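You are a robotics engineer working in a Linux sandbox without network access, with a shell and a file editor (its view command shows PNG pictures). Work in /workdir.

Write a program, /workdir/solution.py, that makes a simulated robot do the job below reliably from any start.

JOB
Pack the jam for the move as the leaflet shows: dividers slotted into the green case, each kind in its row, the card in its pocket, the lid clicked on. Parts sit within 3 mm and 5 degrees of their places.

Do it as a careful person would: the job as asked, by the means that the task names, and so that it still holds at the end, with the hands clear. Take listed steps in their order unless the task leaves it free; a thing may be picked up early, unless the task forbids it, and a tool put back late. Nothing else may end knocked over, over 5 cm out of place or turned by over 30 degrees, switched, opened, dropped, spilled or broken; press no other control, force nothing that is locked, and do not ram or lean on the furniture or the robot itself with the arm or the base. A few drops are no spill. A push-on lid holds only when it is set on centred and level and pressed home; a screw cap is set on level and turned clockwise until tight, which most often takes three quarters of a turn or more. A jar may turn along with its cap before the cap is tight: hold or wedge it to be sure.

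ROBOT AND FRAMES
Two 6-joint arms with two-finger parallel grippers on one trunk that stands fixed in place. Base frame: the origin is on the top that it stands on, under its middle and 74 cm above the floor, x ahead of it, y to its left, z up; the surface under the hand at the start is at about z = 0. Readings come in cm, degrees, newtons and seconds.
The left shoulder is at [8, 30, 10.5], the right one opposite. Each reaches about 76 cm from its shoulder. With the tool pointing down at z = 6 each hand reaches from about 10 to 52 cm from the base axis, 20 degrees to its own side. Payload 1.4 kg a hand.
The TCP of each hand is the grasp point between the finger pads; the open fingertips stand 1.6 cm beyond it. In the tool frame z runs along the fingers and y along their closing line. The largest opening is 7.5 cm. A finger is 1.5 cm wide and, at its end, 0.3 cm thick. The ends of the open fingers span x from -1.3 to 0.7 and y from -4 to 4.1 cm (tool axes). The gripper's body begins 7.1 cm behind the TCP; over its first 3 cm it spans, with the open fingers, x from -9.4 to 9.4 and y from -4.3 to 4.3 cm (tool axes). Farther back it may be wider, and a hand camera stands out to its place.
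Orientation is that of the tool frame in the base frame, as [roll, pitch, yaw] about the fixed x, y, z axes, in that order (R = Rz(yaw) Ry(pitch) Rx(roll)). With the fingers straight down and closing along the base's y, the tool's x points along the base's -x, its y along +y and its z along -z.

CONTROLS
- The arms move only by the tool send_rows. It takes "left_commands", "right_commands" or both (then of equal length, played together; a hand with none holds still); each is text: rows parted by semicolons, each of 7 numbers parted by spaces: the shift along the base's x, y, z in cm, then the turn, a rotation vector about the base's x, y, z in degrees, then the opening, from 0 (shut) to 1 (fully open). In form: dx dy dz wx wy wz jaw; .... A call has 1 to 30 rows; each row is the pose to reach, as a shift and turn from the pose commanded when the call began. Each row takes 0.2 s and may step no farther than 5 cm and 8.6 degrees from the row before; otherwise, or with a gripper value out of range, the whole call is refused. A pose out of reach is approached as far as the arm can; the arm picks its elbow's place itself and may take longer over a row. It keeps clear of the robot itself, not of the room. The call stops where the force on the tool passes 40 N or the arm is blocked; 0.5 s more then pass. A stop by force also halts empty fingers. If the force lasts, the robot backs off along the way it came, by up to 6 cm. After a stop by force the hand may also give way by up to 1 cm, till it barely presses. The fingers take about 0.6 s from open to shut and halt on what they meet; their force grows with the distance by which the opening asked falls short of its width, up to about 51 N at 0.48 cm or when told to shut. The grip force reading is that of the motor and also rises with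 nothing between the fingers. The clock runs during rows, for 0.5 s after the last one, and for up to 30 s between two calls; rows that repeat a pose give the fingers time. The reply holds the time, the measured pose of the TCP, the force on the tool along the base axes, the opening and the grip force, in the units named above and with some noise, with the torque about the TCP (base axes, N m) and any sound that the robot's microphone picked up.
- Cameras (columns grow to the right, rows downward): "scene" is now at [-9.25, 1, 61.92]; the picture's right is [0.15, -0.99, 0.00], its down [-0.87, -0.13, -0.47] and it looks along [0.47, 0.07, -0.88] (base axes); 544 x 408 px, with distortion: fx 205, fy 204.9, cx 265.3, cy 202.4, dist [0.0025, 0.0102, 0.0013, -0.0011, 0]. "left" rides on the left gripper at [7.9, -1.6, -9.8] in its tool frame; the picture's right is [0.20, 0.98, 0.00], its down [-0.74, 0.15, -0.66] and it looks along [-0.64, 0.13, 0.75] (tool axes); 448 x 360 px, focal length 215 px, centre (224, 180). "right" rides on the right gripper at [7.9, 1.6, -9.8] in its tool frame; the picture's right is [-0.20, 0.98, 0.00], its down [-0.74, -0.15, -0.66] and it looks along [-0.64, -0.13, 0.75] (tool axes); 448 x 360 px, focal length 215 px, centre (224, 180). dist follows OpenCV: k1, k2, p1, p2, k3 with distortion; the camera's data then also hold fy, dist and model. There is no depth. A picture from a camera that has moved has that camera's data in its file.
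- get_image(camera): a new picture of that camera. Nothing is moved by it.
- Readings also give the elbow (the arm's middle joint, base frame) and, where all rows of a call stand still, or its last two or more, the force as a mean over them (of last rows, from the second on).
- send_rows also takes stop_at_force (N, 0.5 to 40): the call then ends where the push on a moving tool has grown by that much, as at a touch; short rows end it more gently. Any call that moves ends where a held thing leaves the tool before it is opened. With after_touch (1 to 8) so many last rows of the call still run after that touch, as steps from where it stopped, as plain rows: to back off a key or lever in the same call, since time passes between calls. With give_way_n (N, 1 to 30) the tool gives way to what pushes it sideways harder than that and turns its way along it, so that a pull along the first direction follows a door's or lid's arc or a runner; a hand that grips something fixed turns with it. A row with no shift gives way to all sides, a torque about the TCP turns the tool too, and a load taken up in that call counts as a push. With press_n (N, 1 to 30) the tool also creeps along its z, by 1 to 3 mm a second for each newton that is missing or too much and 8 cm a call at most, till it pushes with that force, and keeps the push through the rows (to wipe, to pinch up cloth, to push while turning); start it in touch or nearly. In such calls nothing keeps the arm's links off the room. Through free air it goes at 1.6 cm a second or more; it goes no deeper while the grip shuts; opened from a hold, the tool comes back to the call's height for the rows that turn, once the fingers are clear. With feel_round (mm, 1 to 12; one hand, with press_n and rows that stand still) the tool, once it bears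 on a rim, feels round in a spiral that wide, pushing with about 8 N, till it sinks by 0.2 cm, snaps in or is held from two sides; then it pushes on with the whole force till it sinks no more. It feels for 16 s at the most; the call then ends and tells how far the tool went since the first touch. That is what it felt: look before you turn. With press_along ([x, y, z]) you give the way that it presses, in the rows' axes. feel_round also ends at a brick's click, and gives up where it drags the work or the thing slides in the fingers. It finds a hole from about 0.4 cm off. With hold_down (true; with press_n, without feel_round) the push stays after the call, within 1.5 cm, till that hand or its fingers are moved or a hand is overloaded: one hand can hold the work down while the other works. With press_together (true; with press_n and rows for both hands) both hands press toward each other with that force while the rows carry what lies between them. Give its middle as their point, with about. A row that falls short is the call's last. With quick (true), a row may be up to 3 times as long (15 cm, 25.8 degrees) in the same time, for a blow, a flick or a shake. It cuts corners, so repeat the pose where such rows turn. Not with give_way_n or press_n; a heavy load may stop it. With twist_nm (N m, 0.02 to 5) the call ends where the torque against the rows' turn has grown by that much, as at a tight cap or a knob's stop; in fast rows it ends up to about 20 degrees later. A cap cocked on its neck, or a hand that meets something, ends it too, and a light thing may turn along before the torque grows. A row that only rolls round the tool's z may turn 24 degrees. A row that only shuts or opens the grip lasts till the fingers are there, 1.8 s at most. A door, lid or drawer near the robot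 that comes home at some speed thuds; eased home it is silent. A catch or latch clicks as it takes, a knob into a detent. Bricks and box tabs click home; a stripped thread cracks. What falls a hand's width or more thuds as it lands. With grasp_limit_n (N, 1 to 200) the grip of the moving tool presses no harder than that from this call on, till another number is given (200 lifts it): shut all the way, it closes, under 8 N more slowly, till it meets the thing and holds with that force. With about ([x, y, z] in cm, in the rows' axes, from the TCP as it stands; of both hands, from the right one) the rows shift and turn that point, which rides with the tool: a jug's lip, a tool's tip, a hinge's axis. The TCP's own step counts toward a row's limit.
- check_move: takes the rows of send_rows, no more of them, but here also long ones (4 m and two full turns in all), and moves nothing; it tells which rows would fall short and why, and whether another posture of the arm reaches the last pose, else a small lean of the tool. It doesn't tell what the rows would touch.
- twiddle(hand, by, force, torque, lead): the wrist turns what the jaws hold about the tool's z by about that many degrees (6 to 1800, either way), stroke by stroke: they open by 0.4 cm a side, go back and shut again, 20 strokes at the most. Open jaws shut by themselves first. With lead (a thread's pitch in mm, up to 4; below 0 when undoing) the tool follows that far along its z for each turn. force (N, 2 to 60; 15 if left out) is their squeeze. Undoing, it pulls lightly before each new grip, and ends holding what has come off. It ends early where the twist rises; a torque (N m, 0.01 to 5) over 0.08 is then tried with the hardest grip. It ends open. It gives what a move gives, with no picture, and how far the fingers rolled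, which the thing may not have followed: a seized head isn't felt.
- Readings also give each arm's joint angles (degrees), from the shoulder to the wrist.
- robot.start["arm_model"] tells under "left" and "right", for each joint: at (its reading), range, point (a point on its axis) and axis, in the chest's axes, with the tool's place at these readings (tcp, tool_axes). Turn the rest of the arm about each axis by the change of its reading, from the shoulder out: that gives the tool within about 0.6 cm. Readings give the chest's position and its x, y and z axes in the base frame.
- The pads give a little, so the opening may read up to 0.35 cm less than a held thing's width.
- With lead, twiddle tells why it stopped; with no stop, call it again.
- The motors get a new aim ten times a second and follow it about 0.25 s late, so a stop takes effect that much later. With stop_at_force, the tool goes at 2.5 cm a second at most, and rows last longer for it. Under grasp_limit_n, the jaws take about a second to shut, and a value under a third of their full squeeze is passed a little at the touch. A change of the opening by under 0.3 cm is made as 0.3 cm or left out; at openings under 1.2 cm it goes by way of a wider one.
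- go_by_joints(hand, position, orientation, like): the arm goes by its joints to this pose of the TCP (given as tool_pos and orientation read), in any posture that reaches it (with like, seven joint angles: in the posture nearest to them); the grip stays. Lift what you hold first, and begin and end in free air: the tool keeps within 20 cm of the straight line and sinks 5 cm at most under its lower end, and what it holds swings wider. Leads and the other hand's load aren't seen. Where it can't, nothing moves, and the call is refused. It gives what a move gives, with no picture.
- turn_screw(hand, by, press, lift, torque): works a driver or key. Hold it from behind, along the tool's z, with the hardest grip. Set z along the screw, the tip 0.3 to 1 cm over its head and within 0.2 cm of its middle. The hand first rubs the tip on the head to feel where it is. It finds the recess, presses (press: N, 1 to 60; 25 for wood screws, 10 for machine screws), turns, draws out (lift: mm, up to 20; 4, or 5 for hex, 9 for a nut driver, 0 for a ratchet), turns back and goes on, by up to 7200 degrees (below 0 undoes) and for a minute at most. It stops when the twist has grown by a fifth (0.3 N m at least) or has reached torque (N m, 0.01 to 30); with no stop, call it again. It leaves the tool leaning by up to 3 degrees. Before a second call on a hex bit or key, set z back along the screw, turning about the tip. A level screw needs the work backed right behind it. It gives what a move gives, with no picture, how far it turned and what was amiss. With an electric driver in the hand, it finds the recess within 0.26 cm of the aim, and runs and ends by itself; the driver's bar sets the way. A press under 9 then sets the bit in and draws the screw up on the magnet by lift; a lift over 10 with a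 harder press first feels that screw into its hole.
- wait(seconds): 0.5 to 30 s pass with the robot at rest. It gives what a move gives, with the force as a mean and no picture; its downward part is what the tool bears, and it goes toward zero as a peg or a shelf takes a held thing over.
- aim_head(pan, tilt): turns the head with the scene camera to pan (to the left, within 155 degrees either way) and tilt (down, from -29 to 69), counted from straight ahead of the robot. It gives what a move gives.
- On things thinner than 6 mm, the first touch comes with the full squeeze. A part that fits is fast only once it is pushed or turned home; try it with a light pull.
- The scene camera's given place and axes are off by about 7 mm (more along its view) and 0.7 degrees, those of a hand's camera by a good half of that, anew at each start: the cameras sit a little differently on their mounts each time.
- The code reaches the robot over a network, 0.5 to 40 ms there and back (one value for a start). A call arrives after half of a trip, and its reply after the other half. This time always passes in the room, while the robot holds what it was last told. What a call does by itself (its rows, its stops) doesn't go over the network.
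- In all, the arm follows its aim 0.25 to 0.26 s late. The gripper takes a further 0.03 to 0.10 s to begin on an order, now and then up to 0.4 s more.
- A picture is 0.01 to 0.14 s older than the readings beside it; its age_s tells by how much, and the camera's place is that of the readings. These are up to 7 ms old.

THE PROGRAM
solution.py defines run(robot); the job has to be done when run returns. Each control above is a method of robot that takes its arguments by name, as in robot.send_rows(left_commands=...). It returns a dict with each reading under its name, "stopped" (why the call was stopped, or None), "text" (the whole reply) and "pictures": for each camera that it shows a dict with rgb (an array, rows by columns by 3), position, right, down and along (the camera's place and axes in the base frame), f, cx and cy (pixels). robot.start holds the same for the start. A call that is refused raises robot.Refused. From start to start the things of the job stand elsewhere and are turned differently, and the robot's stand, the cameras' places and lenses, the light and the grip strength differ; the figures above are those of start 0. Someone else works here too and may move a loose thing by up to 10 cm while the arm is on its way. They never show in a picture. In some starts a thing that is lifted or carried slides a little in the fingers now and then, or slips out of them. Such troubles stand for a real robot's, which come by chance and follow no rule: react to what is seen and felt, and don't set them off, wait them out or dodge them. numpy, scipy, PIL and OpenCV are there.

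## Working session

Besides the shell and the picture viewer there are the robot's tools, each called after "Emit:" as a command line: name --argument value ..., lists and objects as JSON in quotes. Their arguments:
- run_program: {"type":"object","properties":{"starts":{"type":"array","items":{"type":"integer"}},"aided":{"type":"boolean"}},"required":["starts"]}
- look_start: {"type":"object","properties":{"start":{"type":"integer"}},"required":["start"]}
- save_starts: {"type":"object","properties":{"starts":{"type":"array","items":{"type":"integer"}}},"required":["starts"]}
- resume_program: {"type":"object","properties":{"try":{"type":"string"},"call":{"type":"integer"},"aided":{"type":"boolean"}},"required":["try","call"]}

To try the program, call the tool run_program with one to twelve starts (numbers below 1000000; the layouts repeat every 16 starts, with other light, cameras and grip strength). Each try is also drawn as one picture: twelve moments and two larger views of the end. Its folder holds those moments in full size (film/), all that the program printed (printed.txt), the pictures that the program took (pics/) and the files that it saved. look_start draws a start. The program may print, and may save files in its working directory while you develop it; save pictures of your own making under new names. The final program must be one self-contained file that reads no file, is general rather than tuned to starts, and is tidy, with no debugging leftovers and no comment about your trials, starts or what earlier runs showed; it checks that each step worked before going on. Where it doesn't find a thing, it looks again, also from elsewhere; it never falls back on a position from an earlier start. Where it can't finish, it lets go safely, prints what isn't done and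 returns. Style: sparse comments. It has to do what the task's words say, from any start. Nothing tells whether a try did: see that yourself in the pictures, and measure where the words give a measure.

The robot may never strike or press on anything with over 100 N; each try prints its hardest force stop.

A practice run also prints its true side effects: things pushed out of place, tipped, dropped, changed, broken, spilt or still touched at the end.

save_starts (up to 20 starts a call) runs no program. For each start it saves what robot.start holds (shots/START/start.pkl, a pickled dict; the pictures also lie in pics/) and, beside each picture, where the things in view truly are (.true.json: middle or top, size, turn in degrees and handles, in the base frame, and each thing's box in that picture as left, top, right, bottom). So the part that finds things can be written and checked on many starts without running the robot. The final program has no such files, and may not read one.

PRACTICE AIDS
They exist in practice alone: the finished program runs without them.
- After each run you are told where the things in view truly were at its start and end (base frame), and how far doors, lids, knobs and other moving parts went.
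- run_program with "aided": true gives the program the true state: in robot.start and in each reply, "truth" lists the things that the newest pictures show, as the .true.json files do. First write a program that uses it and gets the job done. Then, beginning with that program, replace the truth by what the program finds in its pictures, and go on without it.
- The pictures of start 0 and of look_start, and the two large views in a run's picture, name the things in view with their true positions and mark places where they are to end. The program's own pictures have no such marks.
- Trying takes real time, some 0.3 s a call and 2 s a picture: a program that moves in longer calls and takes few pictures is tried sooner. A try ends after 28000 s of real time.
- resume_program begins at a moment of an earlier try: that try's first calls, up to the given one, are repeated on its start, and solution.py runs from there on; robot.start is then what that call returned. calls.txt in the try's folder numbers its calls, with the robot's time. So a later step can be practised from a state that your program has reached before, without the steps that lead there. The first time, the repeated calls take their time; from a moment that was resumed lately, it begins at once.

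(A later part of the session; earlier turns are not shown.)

```bash
cd /workdir; ls; wc -l src/*
```

```text
dev.py
ed.py
mont.py
old
pics
runs
shots
solution.py
src
start0
t1.py
t2.py
t3.py
t4.py
t5.py
t6.py
t7.py
v
  249 src/arm.py
   10 src/dbg.py
   43 src/ex3.py
   30 src/ex4.py
  132 src/kin.py
  129 src/survey.py
  112 src/things.py
  256 src/vis.py
  108 src/world.py
 1069 total
```

```bash
cd /workdir; cat src/kin.py src/vis.py
```

```text
"""Packs jam jars into a case: dividers, card, jars by rows, lid. Lengths in cm, angles in degrees."""
import numpy as np
import cv2
from scipy.spatial.transform import Rotation

# ---------------------------------------------------------------- poses

UP = np.array([0.0, 0.0, 1.0])
DOWN = np.diag([-1.0, 1.0, -1.0])


def norm(v):
    return np.linalg.norm(v, axis=-1)


def ramp(x, lo, hi):
    return np.clip((x - lo) / (hi - lo), 0, 1)


def wrap(angle, period=360):
    return (angle + period / 2) % period - period / 2


def spin(axis, angle):
    """Rotation matrices about a coordinate axis."""
    a = np.radians(angle)
    R = np.zeros(np.shape(a) + (3, 3))
    i, j = (axis + 1) % 3, (axis + 2) % 3
    R[..., axis, axis] = 1
    R[..., i, i] = R[..., j, j] = np.cos(a)
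    R[..., j, i] = np.sin(a)
    R[..., i, j] = -np.sin(a)
    return R


def pose(R=np.eye(3), p=(0, 0, 0)):
    T = np.zeros(np.broadcast_shapes(np.shape(R)[:-2], np.shape(p)[:-1]) + (4, 4))
    T[..., :3, :3], T[..., :3, 3], T[..., 3, 3] = R, p, 1
    return T


def shift(x=0.0, y=0.0, z=0.0):
    return pose(p=np.stack(np.broadcast_arrays(x, y, z), -1))


def flat(x, y, yaw=0.0, z=0.0):
    return shift(x, y, z) @ pose(spin(2, yaw))


def inv(T):
    R = np.swapaxes(T[..., :3, :3], -1, -2)
    return pose(R, -(R @ T[..., :3, 3:])[..., 0])


def apply(T, points):
    """Points (n, 3) moved by one pose or by a stack of poses."""
    moved = np.asarray(points, float) @ np.swapaxes(T[..., :3, :3], -1, -2)
    return moved + (T[:3, 3] if T.ndim == 2 else T[..., None, :3, 3])


def twist(x):
    """Pose from a shift and a rotation vector."""
    return pose(cv2.Rodrigues(np.radians(x[3:6]))[0], x[:3])


def gap(A, B):
    """Shift and rotation vector, in base axes, that lead from pose A to pose B."""
    turn = Rotation.from_matrix(B[..., :3, :3] @ np.swapaxes(A[..., :3, :3], -1, -2))
    return np.concatenate([B[..., :3, 3] - A[..., :3, 3], turn.as_rotvec(degrees=True)], -1)


def moved(T, x):
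    """Pose T shifted and turned about its own origin, in base axes."""
    return pose(twist(x)[:3, :3] @ T[..., :3, :3], T[..., :3, 3] + x[:3])


def heading(T):
    return np.degrees(np.arctan2(T[..., 1, 0], T[..., 0, 0]))


def tilt(T):
    return np.degrees(np.arccos(np.clip(T[..., 2, 2], -1, 1)))


# ---------------------------------------------------------------- arm geometry

class Chain:
    """Closed-form kinematics of one arm; both arms use the right arm's signs."""
    SHOULDER, UPPER, FOREARM, WRIST = (2.0, 0, 10.5), 26.4, (24.5, 0, 6.0), 7.4
    TOOL = np.array([4.4, 0, 16.63])
    FLANGE = spin(1, 90)
    JOINTS = [0, 1, 3, 4, 5, 6]

    def __init__(self, model):
        self.base = np.r_[model['point'][0][:2], 0]
        self.side = np.sign(self.base[1])
        signs = np.array([-self.side, 1, 1, 1, -self.side, -self.side])
        limits = (np.array(model['range'])[self.JOINTS].T - [0, 0, 0, 0, 90, 0]) * signs
        self.lo, self.hi = np.sort(limits, axis=0)

    def links(self, q):
        """Tool poses, and the places of shoulder, elbow and both wrist joints."""
        R = spin(2, q[..., 0])
        pitch = np.cumsum(q[..., 1:4] - [0, 90, 0], -1)
        points = [self.base + R @ self.SHOULDER]
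        for i, link in enumerate([(0, 0, self.UPPER), self.FOREARM, (self.WRIST, 0, 0)]):
            points.append(points[-1] + R @ spin(1, pitch[..., i]) @ link)
        R = R @ spin(1, pitch[..., 2]) @ spin(2, -q[..., 4]) @ spin(0, q[..., 5]) @ self.FLANGE
        return pose(R, points[-1] + R @ self.TOOL), np.stack(points, -2)

    def fk(self, q):
        return self.links(q)[0]

    def ik(self, T):
        """Joint angles, whatever their limits; a pose that is too far gives a straight elbow."""
        wrist = T[..., :3, 3] - T[..., :3, :3] @ self.TOOL - self.base
        yaw = np.arctan2(wrist[..., 1], wrist[..., 0])
        M = spin(2, -np.degrees(yaw)) @ T[..., :3, :3] @ self.FLANGE.T
        pitch = np.arctan2(-M[..., 2, 0], M[..., 0, 0])
        r = norm(wrist[..., :2]) - self.WRIST * np.cos(pitch) - self.SHOULDER[0]
        z = wrist[..., 2] + self.WRIST * np.sin(pitch) - self.SHOULDER[2]
        a, b = self.UPPER, norm(self.FOREARM)
        bend = np.arccos(np.clip((r * r + z * z - a * a - b * b) / (2 * a * b), -1, 1))
        upper = np.arctan2(r, z) - np.arctan2(b * np.sin(bend), a + b * np.cos(bend))
        elbow = bend + np.arctan2(self.FOREARM[2], self.FOREARM[0])
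        return np.degrees(np.stack([yaw, upper, elbow, pitch - upper - elbow + np.pi / 2,
                                    -np.arcsin(np.clip(M[..., 1, 0], -1, 1)),
                                    np.arctan2(-M[..., 1, 2], M[..., 1, 1])], -1))

    def margin(self, q):
        """Degrees left to the nearest joint limit or to a nearly straight elbow."""
        return np.minimum(np.minimum(q - self.lo, self.hi - q).min(-1), q[..., 2] - 30)


# ---------------------------------------------------------------- colours

def chroma(c):
    return np.log((c[..., 0] + 6) / (c[..., 1] + 6)), np.log((c[..., 2] + 6) / (c[..., 1] + 6))


def green(c):
    r, b = chroma(c)
    return ramp(-r, -0.04, 0.16) * ramp(b, 0.08, 0.0)


def blue(c):
    r, b = chroma(c)
    return ramp(b - r, 0.0, 0.4) * ramp(-r, -0.06, 0.04) * ramp(b, -0.04, 0.04)


def red(c):
    r, b = chroma(c)
    return ramp(r + 0.5 * b, 0.1, 0.35) * ramp(b, 0.1, 0.02)


def yellow(c):
    r, b = chroma(c)
    return ramp(-r - 0.5 * b, 0.03, 0.18) * ramp(r, -0.1, -0.02) * ramp(-b, 0.28, 0.42)


def purple(c):
    r, b = chroma(c)
    return ramp(b, 0.0, 0.14) * ramp(r, -0.02, 0.07)


def pale(c):
    r, b = chroma(c)
    return ramp(b, -0.34, -0.12) * ramp(np.abs(r - 0.05), 0.3, 0.15) * ramp(b, 0.15, 0.05)


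def hue(c):
    """Any change of this marks an edge."""
    return np.stack(chroma(c) + (0.5 * bright(c),), -1) * 1.5


def bright(c):
    return np.log(c.mean(-1) + 8)


def dark(c):
    return -np.log(c.max(-1) + 25)


# ---------------------------------------------------------------- pictures

class Picture:
    def __init__(self, shot):
        self.rgb = shot['rgb'].astype(np.float32)
        self.f = np.array([shot['f'], shot.get('fy', shot['f'])])
        self.centre = np.array([shot['cx'], shot['cy']]) - 0.5
        self.dist = np.array(shot.get('dist', np.zeros(5)), float)
        axes = Rotation.from_matrix(np.c_[shot['right'], shot['down'], shot['along']])
        self.T = pose(axes.as_matrix(), shot['position'])
        self.size = np.array(self.rgb.shape[1::-1])
        self.hidden = np.zeros(self.rgb.shape[:2], np.uint8)

    def distort(self, xy):
        if not self.dist.any():
            return xy
        k1, k2, p1, p2, k3 = self.dist[:5]
        x, y = xy[..., 0], xy[..., 1]
        r2 = np.minimum(x * x + y * y, 4)
        g = 1 + r2 * (k1 + r2 * (k2 + r2 * k3))
        return np.stack([x * g + 2 * p1 * x * y + p2 * (r2 + 2 * x * x),
                         y * g + 2 * p2 * x * y + p1 * (r2 + 2 * y * y)], -1)

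    def project(self, points):
        """Pixels of points given in the camera's frame."""
        return self.distort(points[..., :2] / np.maximum(points[..., 2:], 0.3)) * self.f + self.centre

    def pixels(self, points):
        return self.project(apply(inv(self.T), points))

    def rays(self, uv):
        xy = want = (uv - self.centre) / self.f
        for _ in range(8 if self.dist.any() else 0):
            xy = xy + want - self.distort(xy)
        return np.concatenate([xy, np.ones(xy.shape[:-1] + (1,))], -1)

    def on_plane(self, uv, z):
        d = self.rays(uv) @ self.T[:3, :3].T
        return self.T[:3, 3] + d * ((z - self.T[2, 3]) / np.minimum(d[..., 2], -1e-3))[..., None]

    def sample(self, uv, image=None):
        image = self.rgb if image is None else image
        grid = uv.reshape(len(uv), -1, 2).astype(np.float32)
        values = cv2.remap(image, grid, None, cv2.INTER_LINEAR, borderMode=cv2.BORDER_REPLICATE)
        return values.reshape(uv.shape[:-1] + image.shape[2:])

    def shows(self, uv, border=2):
        inside = ((uv >= border) & (uv <= self.size - 1 - border)).all(-1)
        ij = np.clip(np.rint(uv), 0, self.size - 1).astype(int)
        return inside & (self.hidden[ij[..., 1], ij[..., 0]] == 0)

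    def hide(self, points, margin):
        """Marks the convex hull of points in the camera's frame as covered."""
        hull = cv2.convexHull(np.rint(np.clip(self.project(points), -5000, 5000)).astype(np.int32))
        cv2.fillConvexPoly(self.hidden, hull, 1)
        cv2.polylines(self.hidden, [hull], True, 1, 2 * margin + 1)

    def edges(self, uv, normal, key, reach):
        """Distance along each normal to where `key` drops, and how clear that drop is."""
        reach = np.ceil(reach)
        s = np.arange(-reach - 4, reach + 4.1, 0.5)
        line = uv[:, None] + s[:, None] * normal[:, None]
        side = normal[:, None, ::-1] * [1, -1]
        profile = sum(self.sample(line + t * side) for t in (-1, 0, 1)) / 3
        value, seen = key(profile), self.shows(line, 0)
        n, i = len(s) - 16, np.arange(len(uv))
        drop = sum(value[:, 8 - k:8 - k + n] - value[:, 8 + k:8 + k + n] for k in (1, 2, 3, 4)) / 4
        drop = norm(drop) if drop.ndim == 3 else drop
        drop = drop * (seen[:, 4:4 + n] & seen[:, 12:12 + n])
        k = np.argmax(drop * (1 - 0.5 * (s[8:-8] / reach) ** 2), 1)
        # The place itself comes from the slope of the light, which blur does not shift.
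        window = (profile[i[:, None], k[:, None] + np.arange(17)] / 255) ** 2.2
        level = np.einsum('nsc,nc->ns', window, window[:, 3:6].mean(1) - window[:, 11:14].mean(1))
        slope = np.maximum(level[:, :-2] - level[:, 2:], 0)
        slope /= slope.max(1, keepdims=True) + 1e-12
        at, x = np.zeros(len(uv)), np.arange(-7, 8) * 0.5
        for _ in range(4):
            w = slope ** 2 * np.exp(-0.5 * ((x - at[:, None]) / 1.2) ** 2) + 1e-9
            at = (w * x).sum(1) / w.sum(1)
        return s[k + 8] + at, drop[i, k] * (np.abs(at) < 2.5)


class Fit:
    """Fits parameters x, zero on average with covariance `prior`, so that outlines meet edges.

    outlines(x, close) lists (key, points, normals); place(x) is the pose of the points in the camera.
    """

    def __init__(self, pic, outlines, place, prior, reaches, x=None):
        L = np.linalg.cholesky(prior)
        self.x = np.zeros(len(L)) if x is None else x
        self.cov, self.share, self.count = prior, 0.0, 0
        for reach in reaches:
            groups = [g for g in outlines(self.x, reach <= 3) if len(g[1])]
            if not groups:
                self.share, self.count = 0.0, 0
                return
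            points, normals = (np.vstack([g[i] for g in groups]) for i in (1, 2))

            def across(x):
                return (pic.project(apply(place(x), points)) * normals).sum(1)

            found = np.hstack([pic.edges(pic.project(apply(place(self.x), p)), n, key, reach)
                               for key, p, n in groups])
            want, trust = across(self.x) + found[0], ramp(found[1], 0.08, 0.3)
            for scale in (1, 0.5, 0.25, 0.2):
                now = across(self.x)
                J = np.stack([across(self.x + d) - now for d in L.T * 1e-3], 1) * 1e3
                miss = want - now
                w = trust / (1 + (miss / max(scale * reach, 0.6)) ** 2) ** 2 / max(0.9, 0.3 * reach) ** 2
                H = J.T @ (w[:, None] * J) + np.eye(len(L))
                self.x = self.x + L @ np.linalg.solve(H, J.T @ (w * miss) - np.linalg.solve(L, self.x))
            good = (trust > 0.3) & (np.abs(want - across(self.x)) < 1.1)
            self.cov, self.share, self.count = L @ np.linalg.inv(H) @ L.T, good.mean(), good.sum()


# ---------------------------------------------------------------- shapes

def picture_normals(pic, T, points, ways):
    """Pixels of edge points, the edges' normals there, and whether the edges are usable."""
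    P = apply(T, points)
    uv = pic.project(P)
    along = pic.project(P + 0.05 * ways @ T[:3, :3].T) - uv
    length = norm(along) + 1e-9
    usable = (P[:, 2] > 2) & pic.shows(uv) & (length * P[:, 2] > 0.005 * pic.f[0])
    return uv, along[:, ::-1] * [1, -1] / length[:, None], usable


class Boxes:
    """A shape of one colour, made of boxes (x0, x1, y0, y1, z0, z1)."""

    def __init__(self, boxes, key, spacing=0.5, usable=None, crease=None, close=None, clear=False):
        boxes = np.array(boxes, float)
        self.lo, self.hi, self.key, self.crease = boxes[:, 0::2], boxes[:, 1::2], key, crease
        self.close, self.clear = close or key, clear
        points, ways = [], []
        for lo, hi in zip(self.lo, self.hi):
            for way in np.eye(3):
                n = int((hi - lo) @ way / spacing) or int(close is not None)
                for u, v in ((0, 0), (0, 1), (1, 0), (1, 1)):
                    corner = u * np.roll(way, 1) + v * np.roll(way, 2)
                    points.append(lo + (hi - lo) * (corner + np.outer(np.arange(n) + 0.5, way) / max(n, 1)))
                    ways.append(np.tile(way, (n, 1)))
        points, ways = np.vstack(points), np.vstack(ways)
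        keep = usable(points) if usable else slice(None)
        self.points, self.ways = points[keep], ways[keep]

    def hits(self, T, rays):
        """Depth and face axis that camera rays meet; T is the shape's pose in the camera."""
        origin, d = inv(T)[:3, 3], rays @ T[:3, :3]
        d = np.where(np.abs(d) < 1e-9, 1e-9, d)[:, None]
        a, b = (self.lo - origin) / d, (self.hi - origin) / d
        near = np.minimum(a, b)
        t = near.max(2)
        t = np.where((t < np.maximum(a, b).min(2)) & (t > 0), t, np.inf)
        i, k = np.arange(len(rays)), t.argmin(1)
        return t[i, k], near[i, k].argmax(1)

    def depth(self, T, rays):
        return self.hits(T, rays)[0]

    def outline(self, pic, T, close):
        """Visible edges as (key, points, picture normals that point out of the key)."""
        uv, n, ok = picture_normals(pic, T, self.points, self.ways)
        z = apply(T, self.points)[:, 2]
        ok[ok] = self.depth(T, pic.rays(uv[ok])) > z[ok] - 0.03
        points, uv, n, z = self.points[ok], uv[ok], n[ok], z[ok]
        depth, face = map(np.array, zip(*[self.hits(T, pic.rays(uv + s * n)) for s in (-1.6, -0.1, 0.1, 1.6)]))
        hit = np.isfinite(depth)
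        groups = [(self.close if close else self.key, hit[1] & ~hit[2] & ~hit[3], hit[2] & ~hit[1] & ~hit[0])]
        if self.crease:
            top = (face == 2) & (np.abs(depth - z) < 0.8)
            wall = hit & (face != 2) & self.crease(points)
            groups.append((bright, top[:2].all(0) & wall[2:].all(0), top[2:].all(0) & wall[:2].all(0)))
        return [(key, points[a | b], np.where(a[:, None], n, -n)[a | b]) for key, a, b in groups]


class Round:
    """A jar: cylinders (radius, z0, z1) on one axis, the last of them the cap."""

    def __init__(self, cylinders, key):
        self.radius, self.z0, self.z1 = np.array(cylinders, float).T
        self.key, self.clear = key, False

    def depth(self, T, rays):
        origin, d = inv(T)[:3, 3], rays @ T[:3, :3]
        a, b = (d[:, :2] ** 2).sum(1)[:, None] + 1e-12, (d[:, :2] @ origin[:2])[:, None]
        room = b * b - a * (origin[:2] @ origin[:2] - self.radius ** 2)
        root = np.sqrt(np.maximum(room, 0))
        ends = [(z - origin[2]) / (d[:, 2:] + 1e-12) for z in (self.z0, self.z1)]
        near = np.maximum((-b - root) / a, np.minimum(*ends))
        far = np.minimum((-b + root) / a, np.maximum(*ends))
        return np.where((room > 0) & (near < far) & (near > 0), near, np.inf).min(1)

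    def outline(self, pic, T, close):
        eye = inv(T)[:3, 3]
        out = spin(2, np.arange(0, 360, 5))[:, :, 0]
        far = out @ eye < self.radius[-1]
        centre = UP * (self.z1[-1] - 0.05)
        points = centre + out * np.where(far, 2.18, 2.2)[:, None]
        uv, n, ok = picture_normals(pic, T, points, np.cross(UP, out))
        n *= np.sign((n * (uv - pic.project(apply(T, centre)))).sum(1))[:, None]
        wall = ((pic.project(apply(T, points - UP * 1.1)) - uv) * n).sum(1)
        ok &= far | (close & (wall > 4.5))
        return [(hue if close else self.key, points[ok], n[ok])]
```

```bash
cd /workdir; cat src/things.py src/arm.py
```

```text
# ---------------------------------------------------------------- the things of the job

FLOOR, RIM, CELL, POCKET = 0.4, 5.2, 5.9, -10.27
JAR_TOP, LID_TOP, HANDLE_TOP, LID_SEAT = 6.8, 3.2, 5.6, 4.35
RACK_FLOOR, RACK_TOP = 0.8, 2.2


def frame(inner, outer, z0, z1):
    return [(-outer, outer, inner, outer, z0, z1), (-outer, outer, -outer, -inner, z0, z1),
            (inner, outer, -outer, outer, z0, z1), (-outer, -inner, -outer, outer, z0, z1)]


def plate(length, height, key):
    return Boxes([(-length / 2, length / 2, -0.15, 0.15, 0, height)], key, 0.35, close=hue,
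                 crease=lambda p: (p[:, 2] == height) & (np.abs(p[:, 1]) > 0.1))


KINDS = {'cherry jar': red, 'peach jar': yellow, 'fig jar': purple}
SHAPES = {'case': [Boxes(frame(8.7, 8.95, 0, RIM) + frame(8.95, 9.6, 4.05, 4.33) + frame(8.95, 9.19, 4.33, 4.85)
                         + [(-8.95, 8.95, -8.95, 8.95, 0, FLOOR), (-3.6, 3.6, -10.72, -8.95, 0, 2.9)], green,
                         usable=lambda p: p[:, 2] > 0.5,
                         crease=lambda p: (np.abs(p[:, :2]).max(1) < 8.71) & (p[:, 2] > 5))],
          'rack': [Boxes([(-5, 5, -7.5, 7.5, 0, RACK_TOP)], None)],
          'white divider': [plate(17.2, 4.4, pale)], 'blue divider': [plate(17.2, 4.4, blue)],
          'card': [plate(6.4, 6.8, red)],
          'lid': [Boxes([(-3.42, 3.42, -0.73, 0.73, LID_TOP + 0.1, HANDLE_TOP - 0.1)], green, 0.3),
                  Boxes([(-9.57, 9.57, -9.57, 9.57, 0, LID_TOP)], pale, usable=lambda p: p[:, 2] == LID_TOP,
                        clear=True)],
          **{name: [Round([(2.45, 0, 5.6), (2.25, 5.6, JAR_TOP)], key)] for name, key in KINDS.items()}}

# The room a thing takes: blocks of half length, half width, height and rounding of the plan.
BULK = {'case': [(9.6, 9.6, 4.85, 0), (8.95, 8.95, RIM, 0), (3.6, 10.7, 3, 0)],
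        'rack': [(5, 7.5, RACK_TOP, 0)],
        'white divider': [(8.6, 0.15, 4.4, 0)], 'blue divider': [(8.6, 0.15, 4.4, 0)],
        'card': [(3.2, 0.15, 6.8, 0)],
        'lid': [(9.6, 9.6, LID_TOP, 0), (3.5, 0.8, HANDLE_TOP, 0)],
        **dict.fromkeys(KINDS, [(0, 0, 5.7, 2.45), (0, 0, JAR_TOP, 2.25)])}


def skin(block):
    """Points round the foot and the top of a block."""
    a, b, height, radius = block
    if radius:
        plan = spin(2, np.arange(0, 360, 30))[:, :, 0] * radius
    else:
        xs, ys = (np.linspace(-h, h, int(h / 1.2) + 2) for h in (a, b))
        plan = np.array([(x, y, 0) for x in xs for y in ys if x in xs[[0, -1]] or y in ys[[0, -1]]])
    return np.vstack([plan, plan + UP * height])


def distance(points, T, block):
    a, b, height, radius = block
    p = (points - T[:3, 3]) @ T[:3, :3]
    x, y, z = np.abs(p[..., 0]) - a, np.abs(p[..., 1]) - b, np.abs(p[..., 2] - height / 2) - height / 2
    plan = np.hypot(np.maximum(x, 0), np.maximum(y, 0)) + np.minimum(np.maximum(x, y), 0) - radius
    return np.hypot(np.maximum(plan, 0), np.maximum(z, 0)) + np.minimum(np.maximum(plan, z), 0)


class Belief:
    """One Gaussian over the arms' errors and the places of the things on the table."""

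    def __init__(self):
        self.x, self.P = np.zeros(0), np.zeros((0, 0))

    def add(self, mean, sigma):
        slot = len(self.x) + np.arange(len(mean))
        self.x, self.P = np.r_[self.x, mean], np.pad(self.P, (0, len(mean)))
        self.loosen(slot, sigma)
        return slot

    def loosen(self, slot, sigma):
        self.P[slot, slot] += np.square(sigma)

    def fade(self, slot, keep, sigma):
        self.x[slot] *= keep
        self.P[slot] *= keep
        self.P[:, slot] *= keep
        self.loosen(slot, np.multiply(sigma, np.sqrt(1 - keep ** 2)))

    def update(self, G, prior, fit):
        gain = self.P @ G.T @ np.linalg.inv(prior)
        self.x = self.x + gain @ fit.x
        self.P = self.P - gain @ (prior - fit.cov) @ gain.T
        self.P = (self.P + self.P.T) / 2


class Thing:
    """Stands on the table, or rides at `local` on a carrier: the rack, the case or a hand."""

    def __init__(self, belief, name):
        self.belief, self.name, self.shapes, self.bulk = belief, name, SHAPES[name], BULK[name]
        self.skin = skin(self.bulk[0])
        self.slot = belief.add(np.zeros(3), np.ones(3))
        self.carrier, self.local, self.known = None, None, False

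    @property
    def T(self):
        return self.carrier.T @ self.local if self.carrier else flat(*self.belief.x[self.slot])

    @property
    def xy(self):
        return self.T[:2, 3]

    def stand(self, T, sigma):
        self.belief.fade(self.slot, 0.0, sigma)
        self.belief.x[self.slot] = T[0, 3], T[1, 3], heading(T)
        self.carrier, self.known = None, True

    def ride(self, carrier, local):
        self.carrier, self.local, self.known = carrier, local, True


# ---------------------------------------------------------------- arms

class Trouble(Exception):
    pass


def fingers(points, width):
    """Points of the +y finger, given from its pad, on both fingers."""
    points = np.add(points, [0, width / 2, 0])
    return np.vstack([points, points * [1, -1, 1]])


class Arm:
    """Moves one arm. Joint angles q are as read; poses are the best guess of the true ones."""
    FRICTION = np.array([0.25, 0.25, 0.3, 0.3, 0.35, 0.45])
    PLAY = np.array([0.14, 0, 0, 0, 0.06, 0.03])
    RIPPLE = np.array([0.07, 0.08, 0.1, 0.15, 0.12, 0.15])
    MOUNT = pose(Rotation.from_matrix([[-0.2028, -0.7385, -0.643], [0.9792, -0.153, -0.1332],
                                       [0, -0.6567, 0.7541]]).as_matrix(), [7.86, 1.62, -9.72])
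    FINGER = np.array([(0.57, 0.28, 1.52), (0.6, 0.75, -1.23), (0.62, 2.53, -5.5), (0.62, 2.53, -7),
                       (0.32, 0.01, 1.55), (-0.98, -0.03, 0.97), (-5.67, 0.28, -4.22)])
    FINGER_SKIN = np.array([(0.45, 0.28, 1.5), (0.45, 0, 1.5), (-1, 0.35, 0.95), (0.6, 0.5, 0.2), (0.6, 0.75, -1.2),
                            (0.6, 1.3, -2.6), (0.6, 1.9, -4), (0.6, 2.5, -5.5), (-2, 0.5, -0.2), (-3.2, 0.8, -1.5),
                            (-4.4, 1.3, -2.9), (-5.7, 1.8, -4.2), (-2.5, 2, -4.5)])
    BODY = np.array([(x, y, -8.2, 2.2) for x in (-1.5, -7) for y in (-4, 0, 4)]
                    + [(-4.4, 0, -11.5, 4.5), (-4.4, 0, -16, 4), (3, 0, -11.5, 1.5)])

    def __init__(self, world, name):
        self.world, self.name, self.belief = world, name, world.belief
        self.chain = Chain(world.robot.start['arm_model'][name])
        self.slot = self.belief.add(np.r_[np.zeros(12), 0.3, 0.15, 0.9, np.zeros(6)],
                                    np.r_[[4] * 6, [0.5] * 9, self.RIPPLE])
        self.mount = self.MOUNT
        if name == 'left':
            self.mount = np.diag([1, -1, 1, 1]) @ self.MOUNT @ np.diag([-1, 1, 1, 1])
        self.read(world.robot.start)
        self.aim, self.command, self.q_seen = self.chain.fk(self.q), self.q, self.q
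        self.jaw, self.held, self.calibrated = 1.0, None, False
        self.slack, self.bias = np.zeros(6), np.zeros(6)

    def read(self, reply):
        R = Rotation.from_euler('xyz', reply[self.name + '_orientation'], degrees=True).as_matrix()
        self.q = self.chain.ik(pose(R, reply[self.name + '_tool_pos']))
        self.width, self.force = reply[self.name + '_width'], np.array(reply[self.name + '_force'])

    # The true joint angles differ from the readings by offsets, slopes, sag and a local ripple.

    def error(self, q, x=None):
        x = self.belief.x[self.slot] if x is None else x
        T, joints = self.chain.links(q)
        reach = norm((joints - self.chain.base)[..., :2])
        mass = 0.82 * reach[..., 3] + 0.18 * norm((T[..., :3, 3] - self.chain.base)[..., :2])
        lever = np.stack([mass + 0.6 * reach[..., 1], mass - reach[..., 1], mass - reach[..., 2]], -1)
        sag = (x[..., 12:15] * lever / [40, 25, 8]) @ np.eye(6)[1:4]
        return x[..., :6] + x[..., 6:12] * (q - [0, 10, 90, 70, 0, 0]) / 60 + sag + x[..., 15:]

    def true_q(self, x=None):
        return self.q + self.error(self.q, x) - self.PLAY * self.slack

    @property
    def T(self):
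        return self.chain.fk(self.true_q())

    def forward(self, q):
        return self.chain.links(q + self.error(q))

    def solve(self, T):
        q = self.chain.ik(T)
        return q - self.error(q - self.belief.x[self.slot[:6]])

    def solve_leaning(self, T, pivot, margin=1.5, most=45):
        """Joint angles for poses T, leant outward about `pivot` (tool frame) as far as reach needs."""
        point = T[..., :3, :3] @ pivot + T[..., :3, 3]
        away = point - self.chain.base
        bearing = spin(2, np.degrees(np.arctan2(away[..., 1], away[..., 0])))[..., None, :, :]
        leans = most * np.linspace(0, 1, 16) ** 2
        R = bearing @ spin(1, -leans) @ np.swapaxes(bearing, -1, -2) @ T[..., None, :3, :3]
        q = self.solve(pose(R, point[..., None, :] - R @ pivot))
        ok = self.chain.margin(q) > margin
        first = ok.argmax(-1)
        return (np.take_along_axis(q, first[..., None, None], -2)[..., 0, :],
                np.where(ok.any(-1), leans[first], np.inf))

    def spheres(self, q, width):
        """Centres and radii for the hand, then the same for the upper arm and the forearm."""
        T, joints = self.forward(q)
        tips = fingers(self.FINGER_SKIN, width)
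        hand = np.vstack([np.c_[tips, np.zeros(len(tips))], self.BODY, np.r_[self.mount[:3, 3] + [0.4, 0, -0.8], 1.9]])
        steps = np.linspace(0, 1, 5)[:, None]
        links = np.concatenate([joints[..., i:i + 1, :] * (1 - steps) + joints[..., i + 1:i + 2, :] * steps
                                for i in (0, 1)], -2)
        return apply(T, hand[:, :3]), hand[:, 3], links, 4.5

    def clearance(self, q, width=None, ignore=(), load=None):
        """Least distance of the arm and its load (points in the tool frame) from everything else."""
        hand, radii, links, thickness = self.spheres(q, self.width if width is None else width)
        if load is not None:
            hand = np.concatenate([hand, apply(self.forward(q)[0], load)], -2)
            radii = np.r_[radii, np.zeros(len(load))]
        own = norm(hand[..., None, :] - links[..., None, :4, :]).min(-1) - thickness - 1
        room = np.minimum(self.world.room(hand, ignore, self), own) - radii
        far = self.world.room(links[..., 3:, :], self.world.things, self) - thickness
        return np.minimum(room.min(-1), far.min(-1))

    def load(self):
        return apply(self.held.local, self.held.skin) if self.held else None

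    # Motion

    def send(self, path, **options):
        """Commands rows of joint angles; returns why the robot stopped short, if it did."""
        path = np.clip(path, self.chain.lo + 0.3, self.chain.hi - 0.3)
        for part in np.array_split(path, -(-len(path) // 20)):
            poses, before = moved(self.chain.fk(part), self.bias), self.q
            rows = np.c_[gap(self.aim, poses), np.full(len(part), self.jaw)]
            text = '; '.join(' '.join('%.3f' % value for value in row) for row in rows)
            reply = self.world.robot.send_rows(**{self.name + '_commands': text}, **options)
            self.world.note(reply)
            for step in np.diff(np.vstack([before, part[:-3], self.q]), axis=0):
                self.slack = np.clip(self.slack + step / np.maximum(self.PLAY, 0.05), -1, 1)
            stop = reply['stopped'] or next((key for key in reply if 'out of reach' in key), None)
            if stop:
                self.aim, self.command, self.bias = self.chain.fk(self.q), self.q, np.zeros(6)
                return stop
            self.aim, self.command = poses[-1], part[-1]
        return None

    def follow(self, waypoints, speed=3.5, **options):
        """Eases through joint waypoints, leading each joint by its friction."""
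        knots = np.vstack([self.command, waypoints])
        fine = np.linspace(0, len(knots) - 1, 30 * len(knots))
        dense = np.stack([np.interp(fine, np.arange(len(knots)), column) for column in knots.T], 1)
        poses = self.chain.fk(dense)
        steps = gap(poses[:-1], poses[1:])
        length = np.r_[0, np.cumsum(np.maximum(norm(steps[:, :3]), norm(steps[:, 3:]) / 1.8) / speed + 1e-9)]
        rows = np.arange(int(length[-1]) + 3)
        pace = np.cumsum(np.minimum(np.minimum(rows + 1, len(rows) - rows), 2.5))
        path = np.stack([np.interp(pace / pace[-1] * length[-1], length, column) for column in dense.T], 1)
        trend = path - np.vstack([self.q, self.q, self.q, path])[:len(path)]
        return self.send(path + (self.FRICTION + self.PLAY) * np.tanh(trend / 0.1), **options)

    def line(self, T, pivot=np.zeros(3), speed=2.0, **options):
        """Takes `pivot` (tool frame) straight to its place at pose T, leaning only where it must."""
        start = self.T @ pose(p=pivot)
        step = gap(start, T @ pose(p=pivot))
        parts = np.linspace(0, 1, int(norm(step[:3]) + norm(step[3:]) / 5) + 2)[1:]
        poses = np.array([moved(start, step * part) for part in parts]) @ pose(p=-pivot)
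        path, lean = self.solve_leaning(poses, pivot)
        if np.isinf(lean).any():
            raise Trouble('the %s arm is at the end of its reach' % self.name)
        return self.follow(path, speed, **options)

    def settle(self, T, pivot=np.zeros(3), within=0.08, tries=4):
        """Shakes the joints free of their friction until the readings put the tool at T."""
        goal = self.solve_leaning(T, pivot)[0]
        want = self.chain.fk(goal)
        if norm(gap(self.chain.fk(self.q), want) / [1, 1, 1, 3, 3, 3]) > 0.6:
            self.line(T, pivot)
        shake = np.outer(np.linspace(0.6, 0, 6) * [1, -1, 1, -1, 1, -1], [1, 1, -1, 1, 1, 1])
        for attempt in range(tries + 1):
            now = self.chain.fk(self.q - self.PLAY * self.slack)
            off = norm(gap(now @ pose(p=pivot), want @ pose(p=pivot)) * [1, 1, 0.6, 0.1, 0.1, 0.13])
            if off < within or attempt == tries:
                return off
            self.bias = self.bias + np.clip(0.7 * gap(now, want), -0.3, 0.3) * (attempt > 0)
            self.send(goal + shake)

    def travel(self, goal):
        """Goes to joint angles by the shortest of some lifted routes that keeps clear."""
        def lifted(q, height, pull):
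            T = self.forward(q)[0]
            inward = (self.chain.base - T[:3, 3]) * [1, 1, 0]
            T = pose(p=UP * height + inward * (pull - 28 * pull / norm(inward))) @ T
            via, lean = self.solve_leaning(T, np.zeros(3), 3)
            return via if np.isfinite(lean) else q

        best, load, ignore = (-np.inf, None), self.load(), [self.held]
        ends = self.clearance(np.array([self.q, goal]), None, ignore, load)
        for height, pull in [(0, 0), (2, 0), (4, 0), (3, 0.5), (7, 0), (7, 0.5), (7, 1), (12, 0), (12, 1), (17, 1)]:
            knots = np.array([self.q, lifted(self.q, height, pull), lifted(goal, height, pull), goal])
            path = np.vstack([np.linspace(a, b, n) for a, b, n in zip(knots, knots[1:], (6, 40, 6))])
            tips = self.forward(path)[0][:, :3, 3]
            wanted = np.minimum(2.0, np.minimum(ends[0] - 0.2 + 0.2 * norm(tips - tips[0]),
                                                ends[1] - 0.2 + 0.2 * norm(tips - tips[-1])))
            spare = (self.clearance(path, None, ignore, load) - wanted).min()
            if spare > best[0]:
                best = spare, knots
            if spare >= 0:
                break
        if best[0] < -1.2:
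            raise Trouble('the %s arm has no free way' % self.name)
        self.bias = self.bias * [0, 0, bool(self.held), 0, 0, 0]
        stop = self.follow(best[1][1:], 3.0 if self.held else 4.0)
        if stop:
            raise Trouble('the %s arm was stopped: %s' % (self.name, stop))

    def open_to(self, width):
        self.jaw = min(width / 7.5, 1.0)
        rows = '; '.join(['0 0 0 0 0 0 %.3f' % self.jaw] * 2)
        self.world.note(self.world.robot.send_rows(**{self.name + '_commands': rows}))

    def park(self, bearing=100):
        goal = self.solve(flat(*self.chain.base[:2], bearing * self.chain.side) @ pose(DOWN, (24, 0, 14)))
        goal = np.clip(goal, self.chain.lo + 3, self.chain.hi - 3)
        if np.abs(goal - self.q).max() > 8:
            self.travel(goal)

    # The hand camera

    def calibrate_camera(self):
        """Finds how the camera sits on its mount from the fingers' edges at three openings."""
        start, prior, x = self.mount, np.diag([0.35, 0.35, 0.5, 0.35, 0.35, 0.35]) ** 2, np.zeros(6)
        near = -self.chain.side
        for width in (7.5, 4.2, 1.6):
            self.open_to(width)
            pic = self.world.picture(self.name)
            edges = [(a, b, n, side) for a, b, n in ((0, 1, 12), (1, 2, 24)) for side in (1, -1)]
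            edges += [(6, 5, 24, -near), (5, 4, 3, -near)] * (width > 3.5) + [(6, 5, 24, near)] * (width > 7)
            points, ways = [], []
            for a, b, n, side in edges:
                a, b = (self.FINGER[[a, b]] + [0, self.width / 2, 0]) * [1, side, 1]
                points.append(a + np.linspace(0.12, 0.88, n)[:, None] * (b - a))
                ways.append(np.tile((b - a) / norm(b - a) * side, (n, 1)))
            points, ways = np.vstack(points), np.vstack(ways)

            def place(y):
                return inv(start @ twist(x + y))

            fit = Fit(pic, lambda y, _: [(dark, points, picture_normals(pic, place(y), points, ways)[1])],
                      place, prior, (25, 20, 14, 10, 5, 3, 2) if not x.any() else (6, 3, 2))
            if fit.share > 0.5:
                x, prior = x + fit.x, fit.cov + np.eye(6) * 1e-5
        self.mount = start @ twist(x)
        return x.any()

    def look(self):
        """A picture from the hand, with the gripper masked."""
        pic = self.world.picture(self.name)
        self.belief.fade(self.slot[15:], 0.9 * np.exp(-norm(self.q - self.q_seen) / 30), self.RIPPLE)
        self.q_seen, pic.T, pic.arm = self.q, self.T @ self.mount, self
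        pic.hidden[283:] = 1
        F = self.FINGER
        for part in ([F[0], F[1], F[4], F[5], F[0] * [1, 0, 1], F[1] * [1, 0, 1], F[5] + [0, 0.35, 0], (-3, 0, -1.3)],
                     [F[1], F[2], F[3], F[6], F[1] * [1, 0, 1], F[3] * [1, 0, 1], (-3, 0, -1.3), (-5.7, 1.5, -5)]):
            for finger in np.split(fingers(part, self.width), 2):
                pic.hide(apply(inv(self.mount), finger), 2)
        return pic
```

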